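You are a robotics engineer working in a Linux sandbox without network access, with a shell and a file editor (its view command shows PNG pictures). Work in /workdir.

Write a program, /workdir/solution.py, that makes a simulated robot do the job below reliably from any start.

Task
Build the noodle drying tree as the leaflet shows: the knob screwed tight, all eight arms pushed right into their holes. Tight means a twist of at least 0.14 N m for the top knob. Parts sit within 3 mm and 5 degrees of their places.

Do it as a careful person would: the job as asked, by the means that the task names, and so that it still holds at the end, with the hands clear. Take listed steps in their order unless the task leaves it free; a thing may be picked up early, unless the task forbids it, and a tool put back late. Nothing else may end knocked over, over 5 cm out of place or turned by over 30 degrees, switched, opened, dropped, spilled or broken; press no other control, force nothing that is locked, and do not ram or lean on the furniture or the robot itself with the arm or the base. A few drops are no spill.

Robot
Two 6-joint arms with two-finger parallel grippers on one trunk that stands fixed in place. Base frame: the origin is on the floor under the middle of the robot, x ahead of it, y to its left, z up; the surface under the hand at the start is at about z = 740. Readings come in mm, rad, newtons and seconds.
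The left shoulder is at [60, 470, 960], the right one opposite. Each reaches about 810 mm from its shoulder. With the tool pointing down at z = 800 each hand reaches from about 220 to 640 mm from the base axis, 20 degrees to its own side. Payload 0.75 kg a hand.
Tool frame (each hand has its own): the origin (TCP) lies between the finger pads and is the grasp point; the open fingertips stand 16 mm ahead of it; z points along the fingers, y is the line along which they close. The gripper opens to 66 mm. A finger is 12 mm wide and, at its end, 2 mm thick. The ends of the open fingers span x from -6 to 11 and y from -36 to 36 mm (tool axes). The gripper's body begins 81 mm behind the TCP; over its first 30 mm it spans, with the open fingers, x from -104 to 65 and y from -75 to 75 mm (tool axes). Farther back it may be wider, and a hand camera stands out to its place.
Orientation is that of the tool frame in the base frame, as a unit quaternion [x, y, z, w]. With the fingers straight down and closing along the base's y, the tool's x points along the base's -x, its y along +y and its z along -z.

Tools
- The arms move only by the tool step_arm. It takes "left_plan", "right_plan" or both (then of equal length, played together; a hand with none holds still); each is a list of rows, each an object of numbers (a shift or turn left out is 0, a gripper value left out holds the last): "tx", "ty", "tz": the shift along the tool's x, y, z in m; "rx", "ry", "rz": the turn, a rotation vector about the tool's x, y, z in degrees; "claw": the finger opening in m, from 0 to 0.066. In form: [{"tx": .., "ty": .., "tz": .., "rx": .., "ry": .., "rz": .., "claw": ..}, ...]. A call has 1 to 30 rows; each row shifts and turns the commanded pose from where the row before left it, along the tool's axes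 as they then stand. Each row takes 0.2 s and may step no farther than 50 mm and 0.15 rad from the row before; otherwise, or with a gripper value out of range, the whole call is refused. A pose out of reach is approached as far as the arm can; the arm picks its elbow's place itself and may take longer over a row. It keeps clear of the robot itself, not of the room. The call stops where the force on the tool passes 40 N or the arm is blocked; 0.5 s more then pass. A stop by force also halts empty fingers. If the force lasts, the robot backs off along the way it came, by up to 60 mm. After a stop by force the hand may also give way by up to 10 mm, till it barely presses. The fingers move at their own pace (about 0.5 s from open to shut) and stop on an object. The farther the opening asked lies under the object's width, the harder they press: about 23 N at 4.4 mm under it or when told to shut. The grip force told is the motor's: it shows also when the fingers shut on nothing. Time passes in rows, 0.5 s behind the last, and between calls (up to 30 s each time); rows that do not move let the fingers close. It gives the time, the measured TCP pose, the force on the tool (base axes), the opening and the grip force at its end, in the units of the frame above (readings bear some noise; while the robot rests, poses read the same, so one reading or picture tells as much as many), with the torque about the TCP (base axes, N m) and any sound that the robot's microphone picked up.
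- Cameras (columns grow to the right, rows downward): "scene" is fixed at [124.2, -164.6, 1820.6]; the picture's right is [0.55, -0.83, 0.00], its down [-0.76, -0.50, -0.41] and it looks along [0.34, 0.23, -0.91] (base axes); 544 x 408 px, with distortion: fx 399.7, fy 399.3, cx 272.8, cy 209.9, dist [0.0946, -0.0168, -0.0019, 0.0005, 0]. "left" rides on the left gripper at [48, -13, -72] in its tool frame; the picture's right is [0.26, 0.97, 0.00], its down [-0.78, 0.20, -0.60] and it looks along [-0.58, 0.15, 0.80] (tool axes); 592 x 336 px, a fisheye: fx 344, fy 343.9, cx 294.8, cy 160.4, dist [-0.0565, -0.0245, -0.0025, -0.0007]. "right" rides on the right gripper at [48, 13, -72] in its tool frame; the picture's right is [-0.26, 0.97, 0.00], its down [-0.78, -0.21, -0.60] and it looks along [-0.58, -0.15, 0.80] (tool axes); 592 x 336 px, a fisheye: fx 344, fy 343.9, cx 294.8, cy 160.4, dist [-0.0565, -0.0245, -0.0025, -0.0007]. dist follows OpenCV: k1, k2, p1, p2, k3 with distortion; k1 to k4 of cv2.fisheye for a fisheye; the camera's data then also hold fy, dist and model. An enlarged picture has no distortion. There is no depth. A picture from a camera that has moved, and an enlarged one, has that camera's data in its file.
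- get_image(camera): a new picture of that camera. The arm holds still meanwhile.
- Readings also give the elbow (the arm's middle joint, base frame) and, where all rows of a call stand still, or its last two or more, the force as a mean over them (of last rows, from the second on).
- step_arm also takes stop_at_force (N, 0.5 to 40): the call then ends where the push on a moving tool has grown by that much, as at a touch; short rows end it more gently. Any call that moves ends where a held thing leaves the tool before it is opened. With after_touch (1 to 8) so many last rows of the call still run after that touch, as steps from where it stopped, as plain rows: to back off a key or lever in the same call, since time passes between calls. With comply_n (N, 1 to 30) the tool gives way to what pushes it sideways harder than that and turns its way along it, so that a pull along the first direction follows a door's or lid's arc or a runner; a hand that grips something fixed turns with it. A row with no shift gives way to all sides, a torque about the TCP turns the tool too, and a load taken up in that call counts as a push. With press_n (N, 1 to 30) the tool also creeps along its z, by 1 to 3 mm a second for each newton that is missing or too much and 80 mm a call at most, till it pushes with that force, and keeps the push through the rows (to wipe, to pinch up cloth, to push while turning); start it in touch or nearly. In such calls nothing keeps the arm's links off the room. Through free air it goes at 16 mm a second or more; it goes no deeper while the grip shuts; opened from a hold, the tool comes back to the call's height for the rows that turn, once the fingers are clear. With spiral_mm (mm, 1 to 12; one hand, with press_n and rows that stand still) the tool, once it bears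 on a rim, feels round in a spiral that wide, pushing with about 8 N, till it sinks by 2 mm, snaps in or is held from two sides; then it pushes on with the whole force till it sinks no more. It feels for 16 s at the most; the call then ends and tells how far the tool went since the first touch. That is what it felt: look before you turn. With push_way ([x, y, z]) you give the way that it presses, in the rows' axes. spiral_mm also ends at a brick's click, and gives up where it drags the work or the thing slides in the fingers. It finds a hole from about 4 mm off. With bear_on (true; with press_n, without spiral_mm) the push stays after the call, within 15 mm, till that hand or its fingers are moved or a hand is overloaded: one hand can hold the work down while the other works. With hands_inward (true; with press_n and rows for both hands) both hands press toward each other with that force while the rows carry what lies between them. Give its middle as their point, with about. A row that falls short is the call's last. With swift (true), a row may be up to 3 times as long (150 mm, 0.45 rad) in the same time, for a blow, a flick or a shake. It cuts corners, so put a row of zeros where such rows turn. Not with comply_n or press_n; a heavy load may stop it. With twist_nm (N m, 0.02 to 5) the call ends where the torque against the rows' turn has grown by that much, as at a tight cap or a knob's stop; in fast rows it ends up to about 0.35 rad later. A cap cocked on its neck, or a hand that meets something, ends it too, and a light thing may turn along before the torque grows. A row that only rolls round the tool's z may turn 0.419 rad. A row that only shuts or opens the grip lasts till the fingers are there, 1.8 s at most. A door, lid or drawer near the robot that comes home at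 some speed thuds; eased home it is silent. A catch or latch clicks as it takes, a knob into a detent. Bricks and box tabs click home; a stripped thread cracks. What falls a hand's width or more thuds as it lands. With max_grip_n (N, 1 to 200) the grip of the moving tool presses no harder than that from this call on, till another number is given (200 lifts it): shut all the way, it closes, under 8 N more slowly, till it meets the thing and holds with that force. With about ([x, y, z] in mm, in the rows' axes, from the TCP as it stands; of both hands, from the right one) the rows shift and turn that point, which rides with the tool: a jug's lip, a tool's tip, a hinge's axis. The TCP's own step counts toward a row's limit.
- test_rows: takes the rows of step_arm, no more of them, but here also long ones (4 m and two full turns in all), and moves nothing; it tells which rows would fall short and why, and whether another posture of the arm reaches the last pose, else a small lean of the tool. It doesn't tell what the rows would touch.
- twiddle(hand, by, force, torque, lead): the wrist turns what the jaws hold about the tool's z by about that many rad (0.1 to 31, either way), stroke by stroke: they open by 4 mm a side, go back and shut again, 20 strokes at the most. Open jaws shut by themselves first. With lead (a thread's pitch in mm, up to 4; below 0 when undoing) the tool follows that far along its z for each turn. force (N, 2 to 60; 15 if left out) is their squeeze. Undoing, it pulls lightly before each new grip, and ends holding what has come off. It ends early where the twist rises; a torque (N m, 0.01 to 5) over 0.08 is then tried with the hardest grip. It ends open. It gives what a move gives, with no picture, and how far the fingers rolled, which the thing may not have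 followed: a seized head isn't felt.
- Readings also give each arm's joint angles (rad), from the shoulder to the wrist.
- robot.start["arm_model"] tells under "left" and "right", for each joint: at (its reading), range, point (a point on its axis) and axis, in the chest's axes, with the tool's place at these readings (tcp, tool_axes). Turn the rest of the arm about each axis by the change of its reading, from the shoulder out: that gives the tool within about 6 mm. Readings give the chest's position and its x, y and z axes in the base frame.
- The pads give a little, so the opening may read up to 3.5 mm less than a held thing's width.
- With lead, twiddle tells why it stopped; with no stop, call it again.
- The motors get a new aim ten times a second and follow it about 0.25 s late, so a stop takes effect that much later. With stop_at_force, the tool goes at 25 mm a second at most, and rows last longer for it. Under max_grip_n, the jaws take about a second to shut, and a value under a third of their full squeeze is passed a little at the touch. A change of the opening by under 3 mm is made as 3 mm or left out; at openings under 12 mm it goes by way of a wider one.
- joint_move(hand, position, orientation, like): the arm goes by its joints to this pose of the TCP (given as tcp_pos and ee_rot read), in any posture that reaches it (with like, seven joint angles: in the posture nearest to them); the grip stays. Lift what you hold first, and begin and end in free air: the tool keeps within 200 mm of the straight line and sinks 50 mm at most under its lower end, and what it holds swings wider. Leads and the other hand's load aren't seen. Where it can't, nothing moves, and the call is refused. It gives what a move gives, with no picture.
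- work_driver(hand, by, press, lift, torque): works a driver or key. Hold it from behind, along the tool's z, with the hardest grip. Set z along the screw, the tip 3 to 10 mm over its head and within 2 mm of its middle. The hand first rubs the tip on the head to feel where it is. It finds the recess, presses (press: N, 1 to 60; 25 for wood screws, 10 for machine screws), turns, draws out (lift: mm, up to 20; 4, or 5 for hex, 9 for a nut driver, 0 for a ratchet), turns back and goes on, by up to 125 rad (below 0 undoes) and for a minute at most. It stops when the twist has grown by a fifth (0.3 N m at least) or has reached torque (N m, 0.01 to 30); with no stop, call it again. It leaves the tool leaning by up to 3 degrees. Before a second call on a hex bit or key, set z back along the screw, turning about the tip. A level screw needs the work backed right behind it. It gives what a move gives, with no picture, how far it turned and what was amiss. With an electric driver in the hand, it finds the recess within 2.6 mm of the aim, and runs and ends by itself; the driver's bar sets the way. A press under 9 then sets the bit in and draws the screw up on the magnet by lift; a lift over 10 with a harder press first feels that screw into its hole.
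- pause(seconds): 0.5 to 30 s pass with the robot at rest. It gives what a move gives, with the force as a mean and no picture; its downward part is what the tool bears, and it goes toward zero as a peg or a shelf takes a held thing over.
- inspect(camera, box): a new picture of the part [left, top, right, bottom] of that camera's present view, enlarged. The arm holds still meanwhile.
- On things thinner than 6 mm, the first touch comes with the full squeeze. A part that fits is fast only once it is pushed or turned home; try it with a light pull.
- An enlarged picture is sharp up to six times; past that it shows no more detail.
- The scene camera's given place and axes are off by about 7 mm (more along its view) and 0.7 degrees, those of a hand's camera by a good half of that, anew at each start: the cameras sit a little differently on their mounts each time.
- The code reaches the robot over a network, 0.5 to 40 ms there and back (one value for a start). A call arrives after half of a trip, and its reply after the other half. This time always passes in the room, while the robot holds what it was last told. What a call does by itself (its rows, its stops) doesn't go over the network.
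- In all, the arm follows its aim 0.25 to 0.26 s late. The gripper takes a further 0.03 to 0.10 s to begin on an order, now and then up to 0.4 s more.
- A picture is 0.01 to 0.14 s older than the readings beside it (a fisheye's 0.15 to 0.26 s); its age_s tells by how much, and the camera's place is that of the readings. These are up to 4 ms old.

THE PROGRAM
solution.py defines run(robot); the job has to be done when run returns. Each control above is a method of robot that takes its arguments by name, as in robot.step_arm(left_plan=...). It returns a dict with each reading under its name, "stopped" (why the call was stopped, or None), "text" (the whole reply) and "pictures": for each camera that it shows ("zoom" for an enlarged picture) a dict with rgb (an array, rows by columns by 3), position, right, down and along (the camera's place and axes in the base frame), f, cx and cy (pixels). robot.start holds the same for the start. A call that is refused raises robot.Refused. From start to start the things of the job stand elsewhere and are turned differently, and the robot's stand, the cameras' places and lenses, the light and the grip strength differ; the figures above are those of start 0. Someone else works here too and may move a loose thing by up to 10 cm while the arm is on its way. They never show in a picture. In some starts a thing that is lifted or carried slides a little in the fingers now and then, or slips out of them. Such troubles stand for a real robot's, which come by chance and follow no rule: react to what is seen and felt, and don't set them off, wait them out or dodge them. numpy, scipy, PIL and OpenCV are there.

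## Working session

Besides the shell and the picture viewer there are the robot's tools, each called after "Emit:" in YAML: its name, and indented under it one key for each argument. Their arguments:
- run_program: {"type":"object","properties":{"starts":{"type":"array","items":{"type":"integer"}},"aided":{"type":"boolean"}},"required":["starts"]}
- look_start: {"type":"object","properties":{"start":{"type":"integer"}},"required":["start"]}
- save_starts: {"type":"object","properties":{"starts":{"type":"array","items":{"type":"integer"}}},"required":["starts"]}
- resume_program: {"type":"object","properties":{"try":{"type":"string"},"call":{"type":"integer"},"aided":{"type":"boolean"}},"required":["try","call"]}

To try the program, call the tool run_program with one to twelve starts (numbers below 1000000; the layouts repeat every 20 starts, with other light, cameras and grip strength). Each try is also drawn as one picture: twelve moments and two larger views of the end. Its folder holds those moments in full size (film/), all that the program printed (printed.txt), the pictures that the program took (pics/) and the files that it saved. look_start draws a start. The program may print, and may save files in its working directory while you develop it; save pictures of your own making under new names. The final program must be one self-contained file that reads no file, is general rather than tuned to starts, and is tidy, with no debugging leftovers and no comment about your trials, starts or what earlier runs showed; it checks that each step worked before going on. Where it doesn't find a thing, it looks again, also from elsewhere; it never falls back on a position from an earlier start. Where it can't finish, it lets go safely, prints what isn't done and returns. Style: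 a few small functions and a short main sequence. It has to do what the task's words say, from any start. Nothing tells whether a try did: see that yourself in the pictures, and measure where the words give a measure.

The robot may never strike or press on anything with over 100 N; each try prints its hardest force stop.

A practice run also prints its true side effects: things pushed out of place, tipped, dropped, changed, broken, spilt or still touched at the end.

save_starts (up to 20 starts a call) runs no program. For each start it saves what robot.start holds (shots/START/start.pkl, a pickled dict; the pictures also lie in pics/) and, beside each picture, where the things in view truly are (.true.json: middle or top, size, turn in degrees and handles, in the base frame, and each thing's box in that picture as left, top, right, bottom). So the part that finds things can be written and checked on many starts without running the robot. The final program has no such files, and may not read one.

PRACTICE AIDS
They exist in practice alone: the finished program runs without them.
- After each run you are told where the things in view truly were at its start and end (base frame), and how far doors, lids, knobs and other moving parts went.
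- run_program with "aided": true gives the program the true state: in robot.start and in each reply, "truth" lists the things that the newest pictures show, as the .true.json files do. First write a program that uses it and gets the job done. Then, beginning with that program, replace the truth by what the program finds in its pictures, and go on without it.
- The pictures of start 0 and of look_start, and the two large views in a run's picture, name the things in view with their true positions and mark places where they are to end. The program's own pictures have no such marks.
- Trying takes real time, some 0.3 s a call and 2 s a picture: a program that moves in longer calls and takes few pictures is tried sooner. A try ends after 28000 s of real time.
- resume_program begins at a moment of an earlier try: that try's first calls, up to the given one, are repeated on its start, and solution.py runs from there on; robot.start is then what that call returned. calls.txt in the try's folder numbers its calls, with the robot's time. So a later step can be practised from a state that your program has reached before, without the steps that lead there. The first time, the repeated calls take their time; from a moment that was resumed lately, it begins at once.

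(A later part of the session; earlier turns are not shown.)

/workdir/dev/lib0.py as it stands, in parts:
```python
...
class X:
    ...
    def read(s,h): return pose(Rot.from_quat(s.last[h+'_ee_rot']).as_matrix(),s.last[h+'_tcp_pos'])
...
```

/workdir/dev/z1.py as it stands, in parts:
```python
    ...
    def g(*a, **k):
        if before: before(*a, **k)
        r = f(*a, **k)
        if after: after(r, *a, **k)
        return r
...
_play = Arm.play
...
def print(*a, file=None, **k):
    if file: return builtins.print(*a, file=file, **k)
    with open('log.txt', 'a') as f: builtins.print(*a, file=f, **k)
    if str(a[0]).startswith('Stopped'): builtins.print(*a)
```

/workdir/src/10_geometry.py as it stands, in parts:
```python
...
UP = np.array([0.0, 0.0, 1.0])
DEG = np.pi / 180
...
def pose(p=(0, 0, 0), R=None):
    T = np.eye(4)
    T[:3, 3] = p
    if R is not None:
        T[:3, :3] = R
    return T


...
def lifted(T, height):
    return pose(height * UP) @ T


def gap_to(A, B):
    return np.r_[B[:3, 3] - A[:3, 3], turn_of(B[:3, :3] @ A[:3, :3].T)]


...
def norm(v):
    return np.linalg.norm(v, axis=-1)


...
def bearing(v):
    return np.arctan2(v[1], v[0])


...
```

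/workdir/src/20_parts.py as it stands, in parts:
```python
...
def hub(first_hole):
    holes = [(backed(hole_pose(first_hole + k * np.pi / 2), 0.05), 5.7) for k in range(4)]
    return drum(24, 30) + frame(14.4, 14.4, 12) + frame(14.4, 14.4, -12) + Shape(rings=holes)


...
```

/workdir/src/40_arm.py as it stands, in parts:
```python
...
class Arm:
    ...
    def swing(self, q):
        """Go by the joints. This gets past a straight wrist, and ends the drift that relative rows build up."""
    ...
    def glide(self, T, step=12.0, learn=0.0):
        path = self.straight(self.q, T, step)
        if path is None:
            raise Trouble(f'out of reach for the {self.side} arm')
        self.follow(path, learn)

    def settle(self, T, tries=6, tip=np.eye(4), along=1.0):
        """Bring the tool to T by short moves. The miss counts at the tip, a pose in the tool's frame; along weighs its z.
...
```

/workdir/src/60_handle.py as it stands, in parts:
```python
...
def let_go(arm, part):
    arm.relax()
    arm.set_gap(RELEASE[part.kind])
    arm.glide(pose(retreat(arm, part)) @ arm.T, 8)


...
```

Emit:
resume_program:
  try: "065_start34"
  call: 1412
  aided: true

```text
start 34: the program ran to its end; ended at 2396 s after 10 calls; force stops 0; side effects: none; picture: runs/076_start34/film.png
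truly, at the start (base frame, mm): weighted tree base middle [507.0, 22.0, 756.0], turned -16.0 degrees; square post middle [481.0, 436.0, 765.0], turned -91.0 degrees; long sleeve middle [496.0, 314.0, 798.0], turned -80.0 degrees; dark hub middle [332.0, 354.0, 758.0], turned 69.0 degrees; short sleeve middle [753.0, 333.0, 760.0], turned -6.0 degrees; red hub middle [357.0, 205.0, 760.0], turned 73.0 degrees; thick washer middle [512.0, 381.0, 752.0], turned -81.0 degrees; dowel arm middle [542.0, -134.0, 762.0], turned -8.0 degrees; dowel arm middle [537.0, -168.0, 762.0], turned -8.0 degrees; dowel arm middle [531.0, -203.0, 762.0], turned -8.0 degrees; dowel arm middle [526.0, -237.0, 762.0], turned -8.0 degrees; dowel arm middle [521.0, -272.0, 762.0], turned -8.0 degrees; dowel arm middle [516.0, -307.0, 762.0], turned -8.0 degrees; dowel arm middle [511.0, -341.0, 762.0], turned -8.0 degrees; dowel arm middle [506.0, -376.0, 762.0], turned -8.0 degrees; top knob middle [508.0, 202.0, 762.0], turned -142.0 degrees
truly, at the end (base frame, mm): weighted tree base middle [390.0, 66.0, 756.0], turned -12.0 degrees; long sleeve middle [390.0, 66.0, 822.0], turned 163.0 degrees; dark hub middle [390.0, 66.0, 884.0], turned -102.0 degrees; short sleeve middle [390.0, 66.0, 916.0], turned -124.0 degrees; red hub middle [390.0, 66.0, 948.0], turned 169.0 degrees; thick washer middle [389.0, 66.0, 964.0], turned -176.0 degrees; dowel arm middle [470.0, 49.0, 881.0], turned 168.0 degrees; dowel arm middle [407.0, 146.0, 881.0], turned 78.0 degrees; dowel arm middle [373.0, -15.0, 881.0], turned 79.0 degrees; dowel arm middle [310.0, 83.0, 881.0], turned -13.0 degrees; dowel arm middle [459.0, 112.0, 945.0], turned 34.0 degrees; dowel arm middle [435.0, -2.0, 945.0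], turned 123.0 degrees; dowel arm middle [342.0, 135.0, 944.0], turned -55.0 degrees; dowel arm middle [322.0, 19.0, 945.0], turned 35.0 degrees; top knob middle [390.0, 66.0, 984.0], turned -167.0 degrees; dowel board middle [524.0, -253.0, 751.0], turned -99.0 degrees
```

Emit:
resume_program:
  try: "065_start34"
  call: 1412
  aided: true

```text
start 34: the program ran to its end; ended at 2396 s after 11 calls; force stops 0; side effects: none; picture: runs/077_start34/film.png
truly, at the start (base frame, mm): weighted tree base middle [507.0, 22.0, 756.0], turned -16.0 degrees; square post middle [481.0, 436.0, 765.0], turned -91.0 degrees; long sleeve middle [496.0, 314.0, 798.0], turned -80.0 degrees; dark hub middle [332.0, 354.0, 758.0], turned 69.0 degrees; short sleeve middle [753.0, 333.0, 760.0], turned -6.0 degrees; red hub middle [357.0, 205.0, 760.0], turned 73.0 degrees; thick washer middle [512.0, 381.0, 752.0], turned -81.0 degrees; dowel arm middle [542.0, -134.0, 762.0], turned -8.0 degrees; dowel arm middle [537.0, -168.0, 762.0], turned -8.0 degrees; dowel arm middle [531.0, -203.0, 762.0], turned -8.0 degrees; dowel arm middle [526.0, -237.0, 762.0], turned -8.0 degrees; dowel arm middle [521.0, -272.0, 762.0], turned -8.0 degrees; dowel arm middle [516.0, -307.0, 762.0], turned -8.0 degrees; dowel arm middle [511.0, -341.0, 762.0], turned -8.0 degrees; dowel arm middle [506.0, -376.0, 762.0], turned -8.0 degrees; top knob middle [508.0, 202.0, 762.0], turned -142.0 degrees
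truly, at the end (base frame, mm): weighted tree base middle [390.0, 66.0, 756.0], turned -12.0 degrees; long sleeve middle [390.0, 66.0, 822.0], turned 163.0 degrees; dark hub middle [390.0, 66.0, 884.0], turned -102.0 degrees; short sleeve middle [390.0, 66.0, 916.0], turned -124.0 degrees; red hub middle [390.0, 65.0, 948.0], turned 170.0 degrees; thick washer middle [389.0, 65.0, 964.0], turned -176.0 degrees; dowel arm middle [470.0, 49.0, 881.0], turned 168.0 degrees; dowel arm middle [407.0, 146.0, 881.0], turned 78.0 degrees; dowel arm middle [373.0, -15.0, 881.0], turned 79.0 degrees; dowel arm middle [310.0, 83.0, 881.0], turned -13.0 degrees; dowel arm middle [458.0, 112.0, 945.0], turned 34.0 degrees; dowel arm middle [436.0, -3.0, 945.0], turned 124.0 degrees; dowel arm middle [340.0, 133.0, 945.0], turned -53.0 degrees; dowel arm middle [324.0, 17.0, 945.0], turned 36.0 degrees; top knob middle [390.0, 65.0, 984.0], turned -167.0 degrees; dowel board middle [524.0, -253.0, 751.0], turned -99.0 degrees
```

```bash
cd /workdir; for r in $(ls runs | tail -6); do echo == $r; cat runs/$r/log.txt; done
```

```text
== 072_start34
VARIANT 0
  lifted   L [-0.04 -1.57 23.34] F [ 0.3  0.1 -7.1]
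           -145 h 2.6 z944 934/954 t18 |  -57 h-0.5 z948 941/954 t16 |   33 h 3.4 z944 934/955 t55 |  125 h 2.1 z942 932/953 t5 || hub [389.0, 66.0, 948.0] 935/961 y168 t1
  held     -145 h 2.6 z944 934/954 t18 |  -57 h-0.5 z948 941/954 t16 |   33 h 3.4 z944 934/955 t55 |  125 h 2.1 z942 932/953 t5 || hub [389.0, 66.0, 948.0] 935/961 y168 t1
  held     -145 h 2.1 z944 934/954 t17 |  -57 h-0.5 z948 942/954 t16 |   33 h 3.4 z944 934/955 t55 |  125 h 2.1 z942 932/953 t5 || hub [389.0, 66.0, 948.0] 935/961 y168 t1
  let go   L [ 0.26 -1.95 26.15] F [ 3.5 -4.6 -2.6]
            -57 h 2.6 z944 934/954 t18 || hub [390.0, 66.0, 948.0] 936/960 y168 t0
  end       -57 h 2.6 z944 934/954 t18 || hub [390.0, 66.0, 948.0] 936/960 y168 t0
  end       -57 h 2.6 z944 934/954 t18 || hub [390.0, 66.0, 948.0] 936/960 y168 t0
== 073_start34
VARIANT 1
  pushed   L [ 0.1 -0.  -0. ] F [ 2.8 -2.8 11.4]
           -145 h-0.2 z944 935/954 t18 |  -56 h-1.3 z947 941/953 t16 |   34 h 0.9 z945 935/954 t54 |  126 h 1.8 z945 936/953 t3 || hub [390.0, 65.0, 948.0] 936/960 y169 t0
  let go   L [-0.1 -0.   0. ] F [ 3.2 -4.1  9.5]
           -145 h 0.7 z945 935/954 t20 |  -57 h-0.5 z945 935/954 t18 |   34 h 0.9 z945 935/955 t54 |  126 h 1.8 z945 937/953 t3 || hub [390.0, 65.0, 948.0] 936/960 y169 t0
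  lifted   L [-0.63 -1.09 22.45] F [ 0.7  0.4 -8.1]
           -144 h 5.4 z948 942/954 t20 |  -55 h 4.3 z944 933/954 t18 |   34 h 7.3 z948 941/954 t51 |  126 h 8.8 z941 928/954 t11 || hub [389.0, 66.0, 948.0] 936/960 y169 t0
  end      -144 h 5.4 z946 938/954 t19 |  -56 h 5.1 z944 933/954 t18 |   34 h 7.3 z945 936/954 t51 |  126 h 8.8 z941 928/954 t11 || hub [389.0, 66.0, 948.0] 936/960 y169 t0
  end       || hub [390.0, 66.0, 948.0] 936/960 y169 t0
== 074_start34
VARIANT 2
  centred  L [-0.3   0.59  0.5 ] F [  8.  -11.5   3.5]
           -145 h 0.7 z945 936/954 t19 |  -57 h 0.4 z945 936/954 t18 |   33 h 0.4 z945 935/955 t54 |  126 h 1.0 z945 936/953 t3 || hub [390.0, 66.0, 948.0] 936/960 y169 t0
  lifted   L [-0.52  0.51 22.64] F [ 0.4  0.  -8.1]
           -147 h 7.6 z943 932/954 t18 |  -56 h 5.9 z943 933/953 t5 |   34 h 5.1 z943 932/955 t55 |  126 h10.4 z938 923/953 t9 || hub [390.0, 66.0, 948.0] 936/960 y169 t0
  end      -147 h 7.6 z943 932/954 t18 |  -56 h 5.9 z943 933/953 t5 |   34 h 5.1 z943 932/955 t55 |  126 h10.4 z938 923/953 t9 || hub [390.0, 66.0, 948.0] 936/960 y169 t0
  end       || hub [390.0, 66.0, 948.0] 936/960 y169 t0
== 075_start34
VARIANT 3
  twisted  L [ 0.3 -0.1  0.1] F [ 2.7 -2.6 10.9]
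           -143 h 0.8 z944 935/954 t18 |  -54 h-0.4 z946 939/953 t16 |   36 h 0.4 z945 935/954 t53 |  129 h 1.2 z945 937/953 t3 || hub [390.0, 65.0, 948.0] 935/960 y172 t0
  let go   L [ 0.1 -0.1  0. ] F [ 3.8 -3.1 10.2]
           -143 h 0.2 z945 935/954 t18 |  -54 h-0.4 z945 935/954 t18 |   35 h 1.2 z945 935/955 t54 |  127 h 1.6 z945 937/953 t3 || hub [390.0, 65.0, 948.0] 936/960 y171 t0
  lifted   L [-0.43 -0.79 22.85] F [-0.3  0.1 -7.2]
           -143 h 0.8 z945 936/954 t18 |  -54 h 0.4 z945 936/954 t18 |   35 h 1.2 z945 934/955 t54 |  127 h 1.6 z945 936/953 t3 || hub [390.0, 66.0, 948.0] 936/960 y171 t0
  end      -143 h 0.8 z945 936/954 t18 |  -54 h 0.4 z945 936/954 t18 |   35 h 1.2 z945 934/955 t54 |  127 h 1.6 z945 936/953 t3 || hub [390.0, 66.0, 948.0] 936/960 y171 t0
  end      -143 h 0.8 z945 936/954 t18 |  -54 h 0.4 z945 936/954 t18 |   35 h 1.2 z945 934/955 t54 |  127 h 1.6 z945 936/953 t3 || hub [390.0, 66.0, 948.0] 936/960 y171 t0
== 076_start34
VARIANT 4
     pressed: before [ 0.1 -0.3  0. ] after [ 2.   -2.53 -0.29] F [ 5.9 -6.6 19. ]
  harder   L [ 2.   -2.53 -0.29] F [ 5.9 -6.6 19. ]
           -145 h-0.2 z945 935/954 t20 |  -56 h 0.1 z944 933/954 t19 |   34 h 0.9 z945 936/955 t53 |  126 h 1.0 z947 940/954 t2 || hub [391.0, 63.0, 948.0] 935/961 y169 t1
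  lifted   L [ 1.48 -3.22 22.06] F [-0.5  0.  -7.9]
           -145 h 0.7 z945 936/954 t18 |  -57 h-0.5 z945 936/954 t18 |   34 h 0.9 z945 935/955 t53 |  125 h 2.1 z944 936/953 t3 || hub [390.0, 66.0, 948.0] 936/960 y169 t0
  end      -145 h 0.7 z945 936/954 t18 |  -57 h-0.5 z945 936/954 t18 |   34 h 0.9 z945 935/955 t53 |  125 h 2.1 z944 936/953 t3 || hub [390.0, 66.0, 948.0] 936/960 y169 t0
  end      -145 h 0.7 z945 936/954 t18 |  -57 h-0.5 z945 936/954 t18 |   34 h 0.9 z945 935/955 t53 |  125 h 2.1 z944 936/953 t3 || hub [390.0, 66.0, 948.0] 936/960 y169 t0
== 077_start34
VARIANT 5
  raised   L [ 0.1 -0.1  0.1] F [ 3.6 -4.  11.9]
           -144 h-0.4 z945 936/954 t18 |  -56 h 0.1 z949 943/955 t16 |   35 h 0.7 z945 935/955 t55 |  127 h 1.6 z943 934/953 t4 || hub [390.0, 65.0, 948.0] 935/961 y170 t1
  let go   L [ 0.  -0.2  0. ] F [ 2.5 -2.2  8.9]
           -144 h-0.4 z945 935/954 t19 |  -56 h 0.1 z945 935/954 t18 |   34 h 0.1 z945 935/955 t54 |  127 h 1.6 z945 937/953 t3 || hub [390.0, 65.0, 948.0] 936/960 y170 t0
  lifted   L [-0.43 -1.08 22.55] F [ 0.8  0.3 -8.1]
           -144 h-0.4 z945 936/954 t18 |  -56 h 0.1 z945 936/954 t18 |   35 h 0.7 z945 935/955 t54 |  126 h 2.4 z945 936/953 t3 || hub [390.0, 65.0, 948.0] 936/960 y170 t0
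  end      -144 h-0.4 z945 936/954 t18 |  -56 h 0.1 z945 936/954 t18 |   35 h 0.7 z945 935/955 t54 |  126 h 2.4 z945 936/953 t3 || hub [390.0, 65.0, 948.0] 936/960 y170 t0
  end      -144 h-0.4 z945 936/954 t18 |  -56 h 0.1 z945 936/954 t18 |   35 h 0.7 z945 935/955 t54 |  126 h 2.4 z945 936/953 t3 || hub [390.0, 65.0, 948.0] 936/960 y170 t0
```

```bash
cd /workdir; cat > dev/variant.py <<'EOF'
k = 0
while True:
    try: os.mkdir(f'/tmp/var/{k}'); break
    except FileExistsError: k += 1
print('VARIANT', k)
T0 = L.T
out = seat.T[:3, 2]; side = np.cross(UP, out)
class Flap(Exception): pass
def state(tag):
    T = shop.robot._r.get_image(camera='scene').get('truth', []); g = {t['name']: t for t in T}; hub = g['red hub']
    ds = sorted((round(bearing(d) / DEG), round(float(norm(d[:2]) - 82), 1), int(d[2])) for t in T if t['name'] == 'dowel arm' and t['centre'][2] > 915 for d in [np.array(t['centre']) - hub['centre']])
    print(f'  {tag:8s} L {gap_to(T0, L.T)[:3]} h {[d[1] for d in ds]} dz {[d[2] for d in ds]} hub {hub["centre"][:2]} y{hub["yaw"]} t{hub["tilt"]}', *(f'{n[:5]} y{g[n]["yaw"]}' for n in ('dark hub', 'top knob', 'square post') if n in g))
    if len(ds) < 4 or np.mean([d[1] for d in ds]) > 3: raise Flap
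def lift(shift=None):
    L.swing(L.q)
    if shift is not None: L.glide(pose([*shift, -1.5]) @ L.T, 1)
    L.glide(lifted(L.T, 12), 3); time.sleep(1.5); state('lifted')
def press(n=5):
    T = lifted(T0, -0.5)
    L.settle(lifted(T, 2), 2)
    _play(L, [{}] * 8, press_n=n, push_way=(-L.T[2, :3]).tolist(), bear_on=True); state('pressed')
def cycles():
    lift()
    for shift in None, (0, 3), (-3, 0), (3, 0), (0, -3):
        press(); lift(shift)
def twisted(mm):
    R.glide(pose(mm * side) @ R.T, 1.5); state('twisted')
    let_go(R, dowel); state('let go')
L.press_at = T0
try: exec(open('/workdir/dev/variants.py').read().split('#---')[k])
except Flap: print('FLAP')
EOF
cat > dev/variants.py <<'EOF'
twisted(5); cycles()
#---
twisted(-5); cycles()
#---
twisted(9); cycles()
#---
let_go(R, dowel); _play(L, [{}] * 8, press_n=15, push_way=(-L.T[2, :3]).tolist(), bear_on=True); state('harder'); cycles()
#---
R.glide(lifted(R.T, 3), 1); state('raised'); let_go(R, dowel); state('let go'); cycles()
EOF
rm -rf /tmp/var; mkdir /tmp/var
```

```text
(no output)
```

Emit:
resume_program:
  try: "065_start34"
  call: 1412
  aided: true

```text
start 34: the program ran to its end; ended at 2447 s after 46 calls; force stops 0; side effects: none; picture: runs/078_start34/film.png
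truly, at the start (base frame, mm): weighted tree base middle [507.0, 22.0, 756.0], turned -16.0 degrees; square post middle [481.0, 436.0, 765.0], turned -91.0 degrees; long sleeve middle [496.0, 314.0, 798.0], turned -80.0 degrees; dark hub middle [332.0, 354.0, 758.0], turned 69.0 degrees; short sleeve middle [753.0, 333.0, 760.0], turned -6.0 degrees; red hub middle [357.0, 205.0, 760.0], turned 73.0 degrees; thick washer middle [512.0, 381.0, 752.0], turned -81.0 degrees; dowel arm middle [542.0, -134.0, 762.0], turned -8.0 degrees; dowel arm middle [537.0, -168.0, 762.0], turned -8.0 degrees; dowel arm middle [531.0, -203.0, 762.0], turned -8.0 degrees; dowel arm middle [526.0, -237.0, 762.0], turned -8.0 degrees; dowel arm middle [521.0, -272.0, 762.0], turned -8.0 degrees; dowel arm middle [516.0, -307.0, 762.0], turned -8.0 degrees; dowel arm middle [511.0, -341.0, 762.0], turned -8.0 degrees; dowel arm middle [506.0, -376.0, 762.0], turned -8.0 degrees; top knob middle [508.0, 202.0, 762.0], turned -142.0 degrees
truly, at the end (base frame, mm): weighted tree base middle [390.0, 66.0, 756.0], turned -12.0 degrees; long sleeve middle [390.0, 65.0, 822.0], turned 164.0 degrees; dark hub middle [390.0, 66.0, 884.0], turned -101.0 degrees; short sleeve middle [390.0, 66.0, 916.0], turned -123.0 degrees; red hub middle [390.0, 65.0, 948.0], turned 171.0 degrees; thick washer middle [389.0, 65.0, 964.0], turned -174.0 degrees; dowel arm middle [470.0, 49.0, 881.0], turned 168.0 degrees; dowel arm middle [406.0, 146.0, 881.0], turned 79.0 degrees; dowel arm middle [374.0, -16.0, 881.0], turned 79.0 degrees; dowel arm middle [310.0, 82.0, 881.0], turned -12.0 degrees; dowel arm middle [459.0, 114.0, 944.0], turned 35.0 degrees; dowel arm middle [439.0, -3.0, 945.0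], turned 125.0 degrees; dowel arm middle [338.0, 133.0, 944.0], turned -52.0 degrees; dowel arm middle [323.0, 16.0, 945.0], turned 37.0 degrees; top knob middle [390.0, 65.0, 984.0], turned -166.0 degrees; dowel board middle [524.0, -253.0, 751.0], turned -99.0 degrees
```

Emit:
resume_program:
  try: "065_start34"
  call: 1412
  aided: true

```text
start 34: the program ran to its end; ended at 2395 s after 9 calls; force stops 0; side effects: none; picture: runs/079_start34/film.png
truly, at the start (base frame, mm): weighted tree base middle [507.0, 22.0, 756.0], turned -16.0 degrees; square post middle [481.0, 436.0, 765.0], turned -91.0 degrees; long sleeve middle [496.0, 314.0, 798.0], turned -80.0 degrees; dark hub middle [332.0, 354.0, 758.0], turned 69.0 degrees; short sleeve middle [753.0, 333.0, 760.0], turned -6.0 degrees; red hub middle [357.0, 205.0, 760.0], turned 73.0 degrees; thick washer middle [512.0, 381.0, 752.0], turned -81.0 degrees; dowel arm middle [542.0, -134.0, 762.0], turned -8.0 degrees; dowel arm middle [537.0, -168.0, 762.0], turned -8.0 degrees; dowel arm middle [531.0, -203.0, 762.0], turned -8.0 degrees; dowel arm middle [526.0, -237.0, 762.0], turned -8.0 degrees; dowel arm middle [521.0, -272.0, 762.0], turned -8.0 degrees; dowel arm middle [516.0, -307.0, 762.0], turned -8.0 degrees; dowel arm middle [511.0, -341.0, 762.0], turned -8.0 degrees; dowel arm middle [506.0, -376.0, 762.0], turned -8.0 degrees; top knob middle [508.0, 202.0, 762.0], turned -142.0 degrees
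truly, at the end (base frame, mm): weighted tree base middle [390.0, 66.0, 756.0], turned -12.0 degrees; long sleeve middle [390.0, 65.0, 822.0], turned 164.0 degrees; dark hub middle [390.0, 66.0, 884.0], turned -102.0 degrees; short sleeve middle [390.0, 66.0, 916.0], turned -124.0 degrees; red hub middle [390.0, 66.0, 948.0], turned 167.0 degrees; thick washer middle [390.0, 65.0, 964.0], turned -175.0 degrees; dowel arm middle [470.0, 49.0, 881.0], turned 168.0 degrees; dowel arm middle [406.0, 146.0, 881.0], turned 78.0 degrees; dowel arm middle [373.0, -15.0, 881.0], turned 79.0 degrees; dowel arm middle [310.0, 83.0, 881.0], turned -13.0 degrees; dowel arm middle [440.0, 103.0, 833.0], turned 10.0 degrees; dowel arm middle [436.0, -13.0, 939.0], turned 120.0 degrees; dowel arm middle [333.0, 173.0, 774.0], turned -41.0 degrees; dowel arm middle [317.0, 15.0, 943.0], turned 36.0 degrees; top knob middle [390.0, 65.0, 984.0], turned -167.0 degrees; dowel board middle [524.0, -253.0, 751.0], turned -99.0 degrees
```

Emit:
resume_program:
  try: "065_start34"
  call: 1412
  aided: true

```text
start 34: the program ran to its end; ended at 2450 s after 48 calls; force stops 0; side effects: none; picture: runs/080_start34/film.png
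truly, at the start (base frame, mm): weighted tree base middle [507.0, 22.0, 756.0], turned -16.0 degrees; square post middle [481.0, 436.0, 765.0], turned -91.0 degrees; long sleeve middle [496.0, 314.0, 798.0], turned -80.0 degrees; dark hub middle [332.0, 354.0, 758.0], turned 69.0 degrees; short sleeve middle [753.0, 333.0, 760.0], turned -6.0 degrees; red hub middle [357.0, 205.0, 760.0], turned 73.0 degrees; thick washer middle [512.0, 381.0, 752.0], turned -81.0 degrees; dowel arm middle [542.0, -134.0, 762.0], turned -8.0 degrees; dowel arm middle [537.0, -168.0, 762.0], turned -8.0 degrees; dowel arm middle [531.0, -203.0, 762.0], turned -8.0 degrees; dowel arm middle [526.0, -237.0, 762.0], turned -8.0 degrees; dowel arm middle [521.0, -272.0, 762.0], turned -8.0 degrees; dowel arm middle [516.0, -307.0, 762.0], turned -8.0 degrees; dowel arm middle [511.0, -341.0, 762.0], turned -8.0 degrees; dowel arm middle [506.0, -376.0, 762.0], turned -8.0 degrees; top knob middle [508.0, 202.0, 762.0], turned -142.0 degrees
truly, at the end (base frame, mm): weighted tree base middle [390.0, 66.0, 756.0], turned -12.0 degrees; long sleeve middle [390.0, 65.0, 822.0], turned 164.0 degrees; dark hub middle [390.0, 66.0, 884.0], turned -102.0 degrees; short sleeve middle [390.0, 66.0, 916.0], turned -124.0 degrees; red hub middle [390.0, 65.0, 948.0], turned 171.0 degrees; thick washer middle [390.0, 65.0, 965.0], turned -175.0 degrees; dowel arm middle [470.0, 49.0, 881.0], turned 168.0 degrees; dowel arm middle [407.0, 146.0, 881.0], turned 78.0 degrees; dowel arm middle [374.0, -16.0, 881.0], turned 79.0 degrees; dowel arm middle [310.0, 83.0, 881.0], turned -13.0 degrees; dowel arm middle [458.0, 113.0, 945.0], turned 35.0 degrees; dowel arm middle [439.0, -1.0, 945.0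], turned 126.0 degrees; dowel arm middle [339.0, 131.0, 945.0], turned -51.0 degrees; dowel arm middle [324.0, 16.0, 945.0], turned 37.0 degrees; top knob middle [390.0, 65.0, 984.0], turned -167.0 degrees; dowel board middle [524.0, -253.0, 751.0], turned -99.0 degrees
```

Emit:
resume_program:
  try: "065_start34"
  call: 1412
  aided: true

```text
start 34: the program ran to its end; ended at 2395 s after 8 calls; force stops 0; side effects: hw tree arm7 on the floor; picture: runs/081_start34/film.png
truly, at the start (base frame, mm): weighted tree base middle [507.0, 22.0, 756.0], turned -16.0 degrees; square post middle [481.0, 436.0, 765.0], turned -91.0 degrees; long sleeve middle [496.0, 314.0, 798.0], turned -80.0 degrees; dark hub middle [332.0, 354.0, 758.0], turned 69.0 degrees; short sleeve middle [753.0, 333.0, 760.0], turned -6.0 degrees; red hub middle [357.0, 205.0, 760.0], turned 73.0 degrees; thick washer middle [512.0, 381.0, 752.0], turned -81.0 degrees; dowel arm middle [542.0, -134.0, 762.0], turned -8.0 degrees; dowel arm middle [537.0, -168.0, 762.0], turned -8.0 degrees; dowel arm middle [531.0, -203.0, 762.0], turned -8.0 degrees; dowel arm middle [526.0, -237.0, 762.0], turned -8.0 degrees; dowel arm middle [521.0, -272.0, 762.0], turned -8.0 degrees; dowel arm middle [516.0, -307.0, 762.0], turned -8.0 degrees; dowel arm middle [511.0, -341.0, 762.0], turned -8.0 degrees; dowel arm middle [506.0, -376.0, 762.0], turned -8.0 degrees; top knob middle [508.0, 202.0, 762.0], turned -142.0 degrees
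truly, at the end (base frame, mm): weighted tree base middle [390.0, 66.0, 756.0], turned -12.0 degrees; long sleeve middle [390.0, 65.0, 822.0], turned 163.0 degrees; dark hub middle [390.0, 66.0, 884.0], turned -102.0 degrees; short sleeve middle [390.0, 66.0, 916.0], turned -124.0 degrees; red hub middle [389.0, 65.0, 948.0], turned 169.0 degrees; thick washer middle [389.0, 65.0, 964.0], turned -177.0 degrees; dowel arm middle [470.0, 49.0, 881.0], turned 168.0 degrees; dowel arm middle [407.0, 146.0, 881.0], turned 78.0 degrees; dowel arm middle [373.0, -15.0, 881.0], turned 79.0 degrees; dowel arm middle [310.0, 83.0, 881.0], turned -13.0 degrees; dowel arm middle [461.0, 116.0, 945.0], turned 36.0 degrees; dowel arm middle [436.0, -6.0, 946.0], turned 123.0 degrees; dowel arm middle [330.0, 131.0, 788.0], turned -49.0 degrees; dowel arm middle [318.0, 15.0, 944.0], turned 36.0 degrees; top knob middle [390.0, 66.0, 984.0], turned -167.0 degrees; dowel board middle [524.0, -253.0, 751.0], turned -99.0 degrees
```

Emit:
resume_program:
  try: "065_start34"
  call: 1412
  aided: true

```text
start 34: the program ran to its end; ended at 2450 s after 48 calls; force stops 0; side effects: none; picture: runs/082_start34/film.png
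truly, at the start (base frame, mm): weighted tree base middle [507.0, 22.0, 756.0], turned -16.0 degrees; square post middle [481.0, 436.0, 765.0], turned -91.0 degrees; long sleeve middle [496.0, 314.0, 798.0], turned -80.0 degrees; dark hub middle [332.0, 354.0, 758.0], turned 69.0 degrees; short sleeve middle [753.0, 333.0, 760.0], turned -6.0 degrees; red hub middle [357.0, 205.0, 760.0], turned 73.0 degrees; thick washer middle [512.0, 381.0, 752.0], turned -81.0 degrees; dowel arm middle [542.0, -134.0, 762.0], turned -8.0 degrees; dowel arm middle [537.0, -168.0, 762.0], turned -8.0 degrees; dowel arm middle [531.0, -203.0, 762.0], turned -8.0 degrees; dowel arm middle [526.0, -237.0, 762.0], turned -8.0 degrees; dowel arm middle [521.0, -272.0, 762.0], turned -8.0 degrees; dowel arm middle [516.0, -307.0, 762.0], turned -8.0 degrees; dowel arm middle [511.0, -341.0, 762.0], turned -8.0 degrees; dowel arm middle [506.0, -376.0, 762.0], turned -8.0 degrees; top knob middle [508.0, 202.0, 762.0], turned -142.0 degrees
truly, at the end (base frame, mm): weighted tree base middle [390.0, 66.0, 756.0], turned -12.0 degrees; long sleeve middle [390.0, 65.0, 822.0], turned 164.0 degrees; dark hub middle [390.0, 66.0, 884.0], turned -102.0 degrees; short sleeve middle [390.0, 66.0, 916.0], turned -124.0 degrees; red hub middle [390.0, 65.0, 948.0], turned 170.0 degrees; thick washer middle [390.0, 65.0, 965.0], turned -176.0 degrees; dowel arm middle [470.0, 49.0, 881.0], turned 168.0 degrees; dowel arm middle [407.0, 146.0, 881.0], turned 78.0 degrees; dowel arm middle [374.0, -16.0, 881.0], turned 79.0 degrees; dowel arm middle [310.0, 83.0, 881.0], turned -13.0 degrees; dowel arm middle [459.0, 112.0, 945.0], turned 34.0 degrees; dowel arm middle [436.0, -3.0, 945.0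], turned 124.0 degrees; dowel arm middle [341.0, 132.0, 945.0], turned -53.0 degrees; dowel arm middle [324.0, 17.0, 945.0], turned 36.0 degrees; top knob middle [390.0, 65.0, 984.0], turned -167.0 degrees; dowel board middle [524.0, -253.0, 751.0], turned -99.0 degrees
```

```bash
cd /workdir; for r in $(ls runs | tail -5); do echo == $r; cat runs/$r/log.txt; done
```

```text
== 078_start34
VARIANT 0
  twisted  L [ 0.3 -0.1  0.1] h [0.0, -0.4, 1.2, 1.2] dz [-3, -2, -3, -3] hub [390.0, 65.0] y171.0 t0 dark  y-102.0 top k y-167.0
  let go   L [ 0.1 -0.1  0. ] h [0.8, -0.4, 1.2, 1.2] dz [-3, -3, -3, -3] hub [390.0, 65.0] y171.0 t0 dark  y-101.0 top k y-167.0
  lifted   L [-0.21 -0.81  9.32] h [0.8, 0.4, 1.2, 1.2] dz [-3, -3, -3, -3] hub [390.0, 66.0] y171.0 t0 dark  y-102.0 top k y-167.0
  pressed  L [ 2.22 -1.33  0.01] h [0.0, 0.2, 1.2, 0.6] dz [-3, -4, -3, -2] hub [391.0, 64.0] y171.0 t1 dark  y-101.0 top k y-167.0
  lifted   L [ 1.9  -1.75  8.83] h [0.2, -0.4, 1.0, 2.0] dz [-3, -3, -3, -3] hub [390.0, 65.0] y171.0 t0 dark  y-101.0 top k y-167.0
  pressed  L [ 2.42 -2.05  0.01] h [-0.6, -0.4, 1.2, 0.6] dz [-3, -4, -3, -2] hub [391.0, 64.0] y171.0 t1 dark  y-101.0 top k y-167.0
  lifted   L [ 2.11 -0.48  9.33] h [0.2, -0.4, 1.2, 1.4] dz [-3, -3, -3, -3] hub [390.0, 65.0] y171.0 t0 dark  y-101.0 top k y-167.0
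  pressed  L [ 2.5  -3.94  0.01] h [0.0, 1.0, 1.2, 0.6] dz [-3, -4, -3, -2] hub [391.0, 64.0] y171.0 t1 dark  y-101.0 top k y-167.0
  lifted   L [ 0.58 -5.35  9.34] h [0.2, -0.4, 1.2, 1.4] dz [-3, -3, -3, -3] hub [390.0, 65.0] y171.0 t0 dark  y-101.0 top k y-167.0
  pressed  L [ 1.21 -0.54 -0.09] h [0.8, 0.4, 0.4, 1.2] dz [-3, -4, -3, -2] hub [392.0, 64.0] y171.0 t1 dark  y-101.0 top k y-167.0
  lifted   L [ 2.68 -2.15  9.42] h [-0.6, -0.4, 1.2, 1.4] dz [-3, -3, -3, -3] hub [390.0, 65.0] y171.0 t0 dark  y-101.0 top k y-166.0
  pressed  L [ 0.71 -1.34  0.11] h [-0.6, -0.4, 1.8, 2.0] dz [-3, -4, -3, -2] hub [391.0, 63.0] y171.0 t1 dark  y-101.0 top k y-166.0
  lifted   L [ 0.99 -5.16  8.24] h [1.0, 1.8, 2.6, 3.6] dz [-3, -3, -4, -4] hub [390.0, 65.0] y171.0 t0 dark  y-101.0 top k y-166.0
== 079_start34
VARIANT 1
  twisted  L [ 0.1 -0.2  0.1] h [0.4, -0.4, 0.2, 0.9] dz [-3, -1, -3, -3] hub [390.0, 65.0] y167.0 t0 dark  y-102.0 top k y-167.0
  let go   L [-0.1 -0.3  0. ] h [-1.0, -0.7, 1.5, 1.2] dz [-3, -3, -3, -3] hub [389.0, 64.0] y167.0 t0 dark  y-102.0 top k y-167.0
  lifted   L [-0.91 -0.52  8.92] h [7.1, 9.4] dz [-5, -9] hub [390.0, 66.0] y167.0 t0 dark  y-102.0 top k y-167.0
FLAP
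== 080_start34
VARIANT 2
  twisted  L [0.5 0.5 0.2] h [0.6, -0.2, 1.6, 1.9] dz [-3, -2, -3, -3] hub [390.0, 65.0] y173.0 t0 dark  y-101.0 top k y-166.0
  let go   L [0.2 0.3 0.1] h [0.6, 0.0, 1.0, 1.9] dz [-3, -3, -3, -3] hub [390.0, 65.0] y172.0 t0 dark  y-101.0 top k y-166.0
  lifted   L [-0.41  0.08  9.02] h [0.8, -0.8, 0.8, 1.9] dz [-3, -3, -3, -3] hub [390.0, 65.0] y172.0 t0 dark  y-101.0 top k y-166.0
  pressed  L [ 1.41 -1.84  0.11] h [1.4, 0.0, 1.0, 1.2] dz [-3, -4, -3, -2] hub [391.0, 64.0] y172.0 t1 dark  y-101.0 top k y-166.0
  lifted   L [ 1.2  -2.16  8.63] h [0.8, -0.6, 1.0, 2.0] dz [-3, -3, -3, -3] hub [390.0, 65.0] y172.0 t0 dark  y-101.0 top k y-166.0
  pressed  L [ 1.51 -0.83  0.01] h [0.8, 0.8, 0.4, 1.2] dz [-3, -4, -3, -2] hub [391.0, 64.0] y172.0 t1 dark  y-101.0 top k y-166.0
  lifted   L [1.4  1.34 8.72] h [0.2, -0.6, 1.0, 2.0] dz [-3, -3, -3, -3] hub [390.0, 65.0] y172.0 t0 dark  y-101.0 top k y-166.0
  pressed  L [ 1.61 -2.14  0.01] h [0.8, 0.8, 1.2, 1.2] dz [-3, -4, -3, -2] hub [391.0, 64.0] y172.0 t1 dark  y-101.0 top k y-166.0
  lifted   L [ 0.1  -3.14  9.24] h [0.2, -0.6, 1.2, 2.0] dz [-3, -3, -3, -3] hub [390.0, 65.0] y171.0 t0 dark  y-101.0 top k y-166.0
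  pressed  L [ 2.81 -3.23  0.01] h [1.6, 0.2, 0.4, 1.2] dz [-3, -4, -3, -2] hub [392.0, 64.0] y171.0 t1 dark  y-101.0 top k y-166.0
  lifted   L [ 4.89 -4.05  9.53] h [0.2, 0.2, 1.2, 1.4] dz [-3, -3, -3, -3] hub [390.0, 65.0] y171.0 t0 dark  y-101.0 top k y-166.0
  pressed  L [ 1.8  -2.74  0.01] h [0.8, 0.2, 1.2, 0.6] dz [-3, -4, -3, -2] hub [391.0, 64.0] y171.0 t1 dark  y-101.0 top k y-166.0
  lifted   L [ 1.68 -6.45  9.34] h [0.2, 0.2, 1.2, 1.4] dz [-3, -3, -3, -3] hub [390.0, 65.0] y171.0 t0 dark  y-102.0 top k y-167.0
== 081_start34
VARIANT 3
  harder   L [ 1.9  -2.43 -0.29] h [-0.2, 0.1, 0.9, 1.0] dz [-3, -4, -3, -1] hub [391.0, 63.0] y169.0 t1 dark  y-102.0 top k y-167.0
  lifted   L [ 1.19 -3.25  9.14] h [4.8, 3.1, 6.2] dz [-4, -2, -3] hub [389.0, 65.0] y169.0 t0 dark  y-102.0 top k y-167.0
FLAP
== 082_start34
VARIANT 4
  raised   L [ 0.1 -0.1  0.1] h [-0.4, 0.1, 0.7, 1.6] dz [-3, 1, -3, -5] hub [390.0, 65.0] y170.0 t1 dark  y-102.0 top k y-167.0
  let go   L [ 0.  -0.2  0. ] h [-0.4, 0.1, 0.1, 1.6] dz [-3, -3, -3, -3] hub [390.0, 65.0] y170.0 t0 dark  y-102.0 top k y-167.0
  lifted   L [-0.41 -0.62  8.92] h [-0.4, 0.1, 0.7, 2.4] dz [-3, -3, -3, -3] hub [390.0, 65.0] y170.0 t0 dark  y-102.0 top k y-167.0
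  pressed  L [ 1.41 -2.04 -0.19] h [-1.0, 0.1, 1.5, 1.8] dz [-3, -4, -3, -2] hub [391.0, 63.0] y170.0 t1 dark  y-102.0 top k y-167.0
  lifted   L [ 0.79 -2.84  9.33] h [-0.4, 0.1, 1.5, 1.8] dz [-3, -3, -3, -3] hub [390.0, 65.0] y170.0 t0 dark  y-102.0 top k y-167.0
  pressed  L [ 1.91 -2.35  0.02] h [-0.4, 0.1, 0.7, 2.4] dz [-3, -4, -3, -2] hub [391.0, 63.0] y170.0 t1 dark  y-102.0 top k y-167.0
  lifted   L [ 1.51 -0.28  8.43] h [-0.4, 0.1, 1.5, 1.8] dz [-3, -3, -3, -3] hub [390.0, 65.0] y170.0 t0 dark  y-102.0 top k y-167.0
  pressed  L [ 2.2  -2.93 -0.19] h [-1.0, 0.1, 1.5, 1.8] dz [-3, -4, -3, -2] hub [391.0, 63.0] y170.0 t1 dark  y-102.0 top k y-167.0
  lifted   L [ 0.3  -3.95  8.94] h [-0.4, 0.1, 1.5, 1.0] dz [-3, -3, -3, -3] hub [390.0, 65.0] y170.0 t0 dark  y-102.0 top k y-167.0
  pressed  L [ 1.32 -1.14  0.02] h [-0.4, 0.1, 1.5, 1.0] dz [-3, -4, -3, -2] hub [391.0, 64.0] y170.0 t1 dark  y-102.0 top k y-167.0
  lifted   L [ 2.71 -0.66  9.23] h [-0.4, 0.1, 1.5, 1.6] dz [-3, -3, -3, -3] hub [390.0, 65.0] y170.0 t0 dark  y-102.0 top k y-167.0
  pressed  L [ 1.51 -3.24  0.02] h [-0.4, 0.1, 1.5, 1.8] dz [-3, -4, -3, -2] hub [391.0, 63.0] y170.0 t1 dark  y-102.0 top k y-167.0
  lifted   L [ 1.49 -5.45  9.65] h [-0.4, 0.1, 1.5, 1.0] dz [-3, -3, -3, -3] hub [390.0, 65.0] y170.0 t0 dark  y-102.0 top k y-167.0
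```

```bash
cd /workdir; cat > dev/variants.py <<'EOF'
twisted(-9); cycles()
#---
twisted(-13); cycles()
#---
R.glide(pose(9 * side) @ R.T, 1.5); state('first'); twisted(-8); cycles()
#---
R.glide(pose(-12 * side) @ R.T, 1.5); state('first'); twisted(10); cycles()
#---
R.glide(lifted(R.T, 3), 1); state('raised'); twisted(-3); cycles()
EOF
rm -rf /tmp/var; mkdir /tmp/var
for f in runs/065*/; do echo -n "$f "; grep -h "TRUE base" $f/log.txt | tail -1 | sed 's/.*TRUE base//' | cut -c1-40 | tr '\n' ' '; grep -h 'seated dowel' $f/log.txt | grep -o '[0-9]*\.0\] y[-0-9]*' | sed 's/\.0\] y/:/' | uniq | tr '\n' ' '; echo; done
```

```text
runs/065_start21/  [380.0, 100.0, 756.0] y-171.0 t0 [740.0 884:-83 884:-84 948:-172 948:-170 948:-172 948:-170 884:-83 
runs/065_start24/  [337.0, 69.0, 756.0] y-66.0 t0 [740.0,  884:-158 884:-156 884:-157 948:23 948:24 884:-156 
runs/065_start27/  [359.0, -58.0, 756.0] y145.0 t0 [740.0, 884:144 884:143 884:144 884:143 948:-126 948:-123 948:-122 948:-126 884:145 
runs/065_start32/  [368.0, 49.0, 756.0] y-163.0 t0 [740.0, 884:-164 884:-165 884:-166 884:-165 948:-72 948:-73 948:-75 948:-74 884:-164 948:-74 884:-164 
runs/065_start33/  [357.0, 46.0, 756.0] y93.0 t0 [740.0, 7 884:-176 884:-174 948:-85 948:-87 948:-86 
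runs/065_start34/  [390.0, 66.0, 756.0] y-12.0 t0 [740.0,  884:-104 884:-101 884:-100 948:169 948:170 948:169 948:168 
runs/065_start35/  [341.0, 46.0, 756.0] y-124.0 t0 [740.0, 884:-36 884:-37 884:-36 948:144 948:143 884:-36 
runs/065_start36/  [398.0, 62.0, 756.0] y54.0 t0 [740.0, 7 884:143 884:142 884:144 948:-37 948:-38 948:-39 948:-38 884:143 
runs/065_start37/  [419.0, 93.0, 756.0] y3.0 t0 [740.0, 77 884:94 884:92 884:93 948:-177 948:-176 948:-177 948:-175 884:93 
runs/065_start38/  [385.0, 57.0, 756.0] y-121.0 t0 [740.0, 884:149 884:148 948:-122 948:-120 948:-122 884:148 
runs/065_start39/  [347.0, -48.0, 756.0] y-21.0 t0 [740.0, 884:-114 884:-113 948:157 948:158 948:159 948:157 884:-112 
runs/065_start43/  [350.0, 68.0, 756.0] y-100.0 t0 [740.0, 884:80 884:78 948:-103 948:-102 948:-101 948:-103 884:79 
```

Emit:
resume_program:
  try: "065_start34"
  call: 1412
  aided: true

```text
start 34: the program ran to its end; ended at 2396 s after 9 calls; force stops 0; side effects: hw tree arm6 on the floor; picture: runs/083_start34/film.png
truly, at the start (base frame, mm): weighted tree base middle [507.0, 22.0, 756.0], turned -16.0 degrees; square post middle [481.0, 436.0, 765.0], turned -91.0 degrees; long sleeve middle [496.0, 314.0, 798.0], turned -80.0 degrees; dark hub middle [332.0, 354.0, 758.0], turned 69.0 degrees; short sleeve middle [753.0, 333.0, 760.0], turned -6.0 degrees; red hub middle [357.0, 205.0, 760.0], turned 73.0 degrees; thick washer middle [512.0, 381.0, 752.0], turned -81.0 degrees; dowel arm middle [542.0, -134.0, 762.0], turned -8.0 degrees; dowel arm middle [537.0, -168.0, 762.0], turned -8.0 degrees; dowel arm middle [531.0, -203.0, 762.0], turned -8.0 degrees; dowel arm middle [526.0, -237.0, 762.0], turned -8.0 degrees; dowel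 arm middle [521.0, -272.0, 762.0], turned -8.0 degrees; dowel arm middle [516.0, -307.0, 762.0], turned -8.0 degrees; dowel arm middle [511.0, -341.0, 762.0], turned -8.0 degrees; dowel arm middle [506.0, -376.0, 762.0], turned -8.0 degrees; top knob middle [508.0, 202.0, 762.0], turned -142.0 degrees
truly, at the end (base frame, mm): weighted tree base middle [390.0, 66.0, 756.0], turned -12.0 degrees; long sleeve middle [390.0, 65.0, 822.0], turned 163.0 degrees; dark hub middle [390.0, 66.0, 884.0], turned -102.0 degrees; short sleeve middle [390.0, 66.0, 916.0], turned -125.0 degrees; red hub middle [390.0, 66.0, 948.0], turned 166.0 degrees; thick washer middle [389.0, 66.0, 965.0], turned -178.0 degrees; dowel arm middle [470.0, 48.0, 881.0], turned 168.0 degrees; dowel arm middle [407.0, 146.0, 881.0], turned 78.0 degrees; dowel arm middle [373.0, -15.0, 881.0], turned 78.0 degrees; dowel arm middle [310.0, 84.0, 881.0], turned -13.0 degrees; dowel arm middle [468.0, 113.0, 899.0], turned 31.0 degrees; dowel arm middle [428.0, -9.0, 820.0], turned 104.0 degrees; dowel arm middle [347.0, 131.0, 826.0], turned -55.0 degrees; dowel arm middle [314.0, 13.0, 941.0], turned 36.0 degrees; top knob middle [390.0, 66.0, 984.0], turned -169.0 degrees; dowel board middle [524.0, -253.0, 751.0], turned -99.0 degrees
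```

Emit:
resume_program:
  try: "065_start34"
  call: 1412
  aided: true

```text
start 34: the program ran to its end; ended at 2445 s after 44 calls; force stops 0; side effects: none; picture: runs/084_start34/film.png
truly, at the start (base frame, mm): weighted tree base middle [507.0, 22.0, 756.0], turned -16.0 degrees; square post middle [481.0, 436.0, 765.0], turned -91.0 degrees; long sleeve middle [496.0, 314.0, 798.0], turned -80.0 degrees; dark hub middle [332.0, 354.0, 758.0], turned 69.0 degrees; short sleeve middle [753.0, 333.0, 760.0], turned -6.0 degrees; red hub middle [357.0, 205.0, 760.0], turned 73.0 degrees; thick washer middle [512.0, 381.0, 752.0], turned -81.0 degrees; dowel arm middle [542.0, -134.0, 762.0], turned -8.0 degrees; dowel arm middle [537.0, -168.0, 762.0], turned -8.0 degrees; dowel arm middle [531.0, -203.0, 762.0], turned -8.0 degrees; dowel arm middle [526.0, -237.0, 762.0], turned -8.0 degrees; dowel arm middle [521.0, -272.0, 762.0], turned -8.0 degrees; dowel arm middle [516.0, -307.0, 762.0], turned -8.0 degrees; dowel arm middle [511.0, -341.0, 762.0], turned -8.0 degrees; dowel arm middle [506.0, -376.0, 762.0], turned -8.0 degrees; top knob middle [508.0, 202.0, 762.0], turned -142.0 degrees
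truly, at the end (base frame, mm): weighted tree base middle [390.0, 66.0, 756.0], turned -12.0 degrees; long sleeve middle [390.0, 65.0, 822.0], turned 163.0 degrees; dark hub middle [390.0, 65.0, 884.0], turned -102.0 degrees; short sleeve middle [390.0, 65.0, 916.0], turned -124.0 degrees; red hub middle [390.0, 65.0, 948.0], turned 166.0 degrees; thick washer middle [389.0, 65.0, 965.0], turned -176.0 degrees; dowel arm middle [470.0, 48.0, 881.0], turned 168.0 degrees; dowel arm middle [407.0, 145.0, 881.0], turned 78.0 degrees; dowel arm middle [373.0, -16.0, 881.0], turned 78.0 degrees; dowel arm middle [310.0, 83.0, 881.0], turned -13.0 degrees; dowel arm middle [463.0, 108.0, 944.0], turned 30.0 degrees; dowel arm middle [431.0, -7.0, 945.0], turned 119.0 degrees; dowel arm middle [344.0, 137.0, 944.0], turned -57.0 degrees; dowel arm middle [318.0, 20.0, 944.0], turned 33.0 degrees; top knob middle [390.0, 65.0, 984.0], turned -168.0 degrees; dowel board middle [524.0, -253.0, 751.0], turned -99.0 degrees
```

Emit:
resume_program:
  try: "065_start34"
  call: 1412
  aided: true

```text
start 34: the program ran to its end; ended at 2398 s after 11 calls; force stops 0; side effects: none; picture: runs/085_start34/film.png
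truly, at the start (base frame, mm): weighted tree base middle [507.0, 22.0, 756.0], turned -16.0 degrees; square post middle [481.0, 436.0, 765.0], turned -91.0 degrees; long sleeve middle [496.0, 314.0, 798.0], turned -80.0 degrees; dark hub middle [332.0, 354.0, 758.0], turned 69.0 degrees; short sleeve middle [753.0, 333.0, 760.0], turned -6.0 degrees; red hub middle [357.0, 205.0, 760.0], turned 73.0 degrees; thick washer middle [512.0, 381.0, 752.0], turned -81.0 degrees; dowel arm middle [542.0, -134.0, 762.0], turned -8.0 degrees; dowel arm middle [537.0, -168.0, 762.0], turned -8.0 degrees; dowel arm middle [531.0, -203.0, 762.0], turned -8.0 degrees; dowel arm middle [526.0, -237.0, 762.0], turned -8.0 degrees; dowel arm middle [521.0, -272.0, 762.0], turned -8.0 degrees; dowel arm middle [516.0, -307.0, 762.0], turned -8.0 degrees; dowel arm middle [511.0, -341.0, 762.0], turned -8.0 degrees; dowel arm middle [506.0, -376.0, 762.0], turned -8.0 degrees; top knob middle [508.0, 202.0, 762.0], turned -142.0 degrees
truly, at the end (base frame, mm): weighted tree base middle [390.0, 66.0, 756.0], turned -12.0 degrees; long sleeve middle [390.0, 65.0, 822.0], turned 165.0 degrees; dark hub middle [390.0, 66.0, 884.0], turned -101.0 degrees; short sleeve middle [390.0, 66.0, 916.0], turned -122.0 degrees; red hub middle [390.0, 65.0, 948.0], turned 170.0 degrees; thick washer middle [389.0, 66.0, 965.0], turned -177.0 degrees; dowel arm middle [470.0, 50.0, 881.0], turned 169.0 degrees; dowel arm middle [405.0, 146.0, 881.0], turned 79.0 degrees; dowel arm middle [375.0, -16.0, 881.0], turned 80.0 degrees; dowel arm middle [309.0, 82.0, 881.0], turned -12.0 degrees; dowel arm middle [457.0, 122.0, 777.0], turned 57.0 degrees; dowel arm middle [439.0, -7.0, 943.0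], turned 124.0 degrees; dowel arm middle [359.0, 119.0, 833.0], turned -32.0 degrees; dowel arm middle [316.0, 13.0, 941.0], turned 36.0 degrees; top knob middle [390.0, 66.0, 984.0], turned -166.0 degrees; dowel board middle [524.0, -253.0, 751.0], turned -99.0 degrees
```

Emit:
resume_program:
  try: "065_start34"
  call: 1412
  aided: true

```text
start 34: the program ran to its end; ended at 2399 s after 11 calls; force stops 0; side effects: hw tree arm5 on the floor; picture: runs/086_start34/film.png
truly, at the start (base frame, mm): weighted tree base middle [507.0, 22.0, 756.0], turned -16.0 degrees; square post middle [481.0, 436.0, 765.0], turned -91.0 degrees; long sleeve middle [496.0, 314.0, 798.0], turned -80.0 degrees; dark hub middle [332.0, 354.0, 758.0], turned 69.0 degrees; short sleeve middle [753.0, 333.0, 760.0], turned -6.0 degrees; red hub middle [357.0, 205.0, 760.0], turned 73.0 degrees; thick washer middle [512.0, 381.0, 752.0], turned -81.0 degrees; dowel arm middle [542.0, -134.0, 762.0], turned -8.0 degrees; dowel arm middle [537.0, -168.0, 762.0], turned -8.0 degrees; dowel arm middle [531.0, -203.0, 762.0], turned -8.0 degrees; dowel arm middle [526.0, -237.0, 762.0], turned -8.0 degrees; dowel arm middle [521.0, -272.0, 762.0], turned -8.0 degrees; dowel arm middle [516.0, -307.0, 762.0], turned -8.0 degrees; dowel arm middle [511.0, -341.0, 762.0], turned -8.0 degrees; dowel arm middle [506.0, -376.0, 762.0], turned -8.0 degrees; top knob middle [508.0, 202.0, 762.0], turned -142.0 degrees
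truly, at the end (base frame, mm): weighted tree base middle [390.0, 66.0, 756.0], turned -12.0 degrees; long sleeve middle [390.0, 65.0, 822.0], turned 162.0 degrees; dark hub middle [390.0, 66.0, 884.0], turned -103.0 degrees; short sleeve middle [390.0, 66.0, 916.0], turned -125.0 degrees; red hub middle [390.0, 66.0, 948.0], turned 167.0 degrees; thick washer middle [390.0, 66.0, 964.0], turned -176.0 degrees; dowel arm middle [469.0, 47.0, 881.0], turned 167.0 degrees; dowel arm middle [408.0, 145.0, 881.0], turned 77.0 degrees; dowel arm middle [372.0, -15.0, 881.0], turned 77.0 degrees; dowel arm middle [310.0, 85.0, 881.0], turned -14.0 degrees; dowel arm middle [464.0, 110.0, 777.0], turned 87.0 degrees; dowel arm middle [438.0, -13.0, 941.0], turned 121.0 degrees; dowel arm middle [332.0, 124.0, 776.0], turned -36.0 degrees; dowel arm middle [308.0, 15.0, 804.0], turned 26.0 degrees; top knob middle [390.0, 66.0, 984.0], turned -168.0 degrees; dowel board middle [524.0, -253.0, 751.0], turned -99.0 degrees
```

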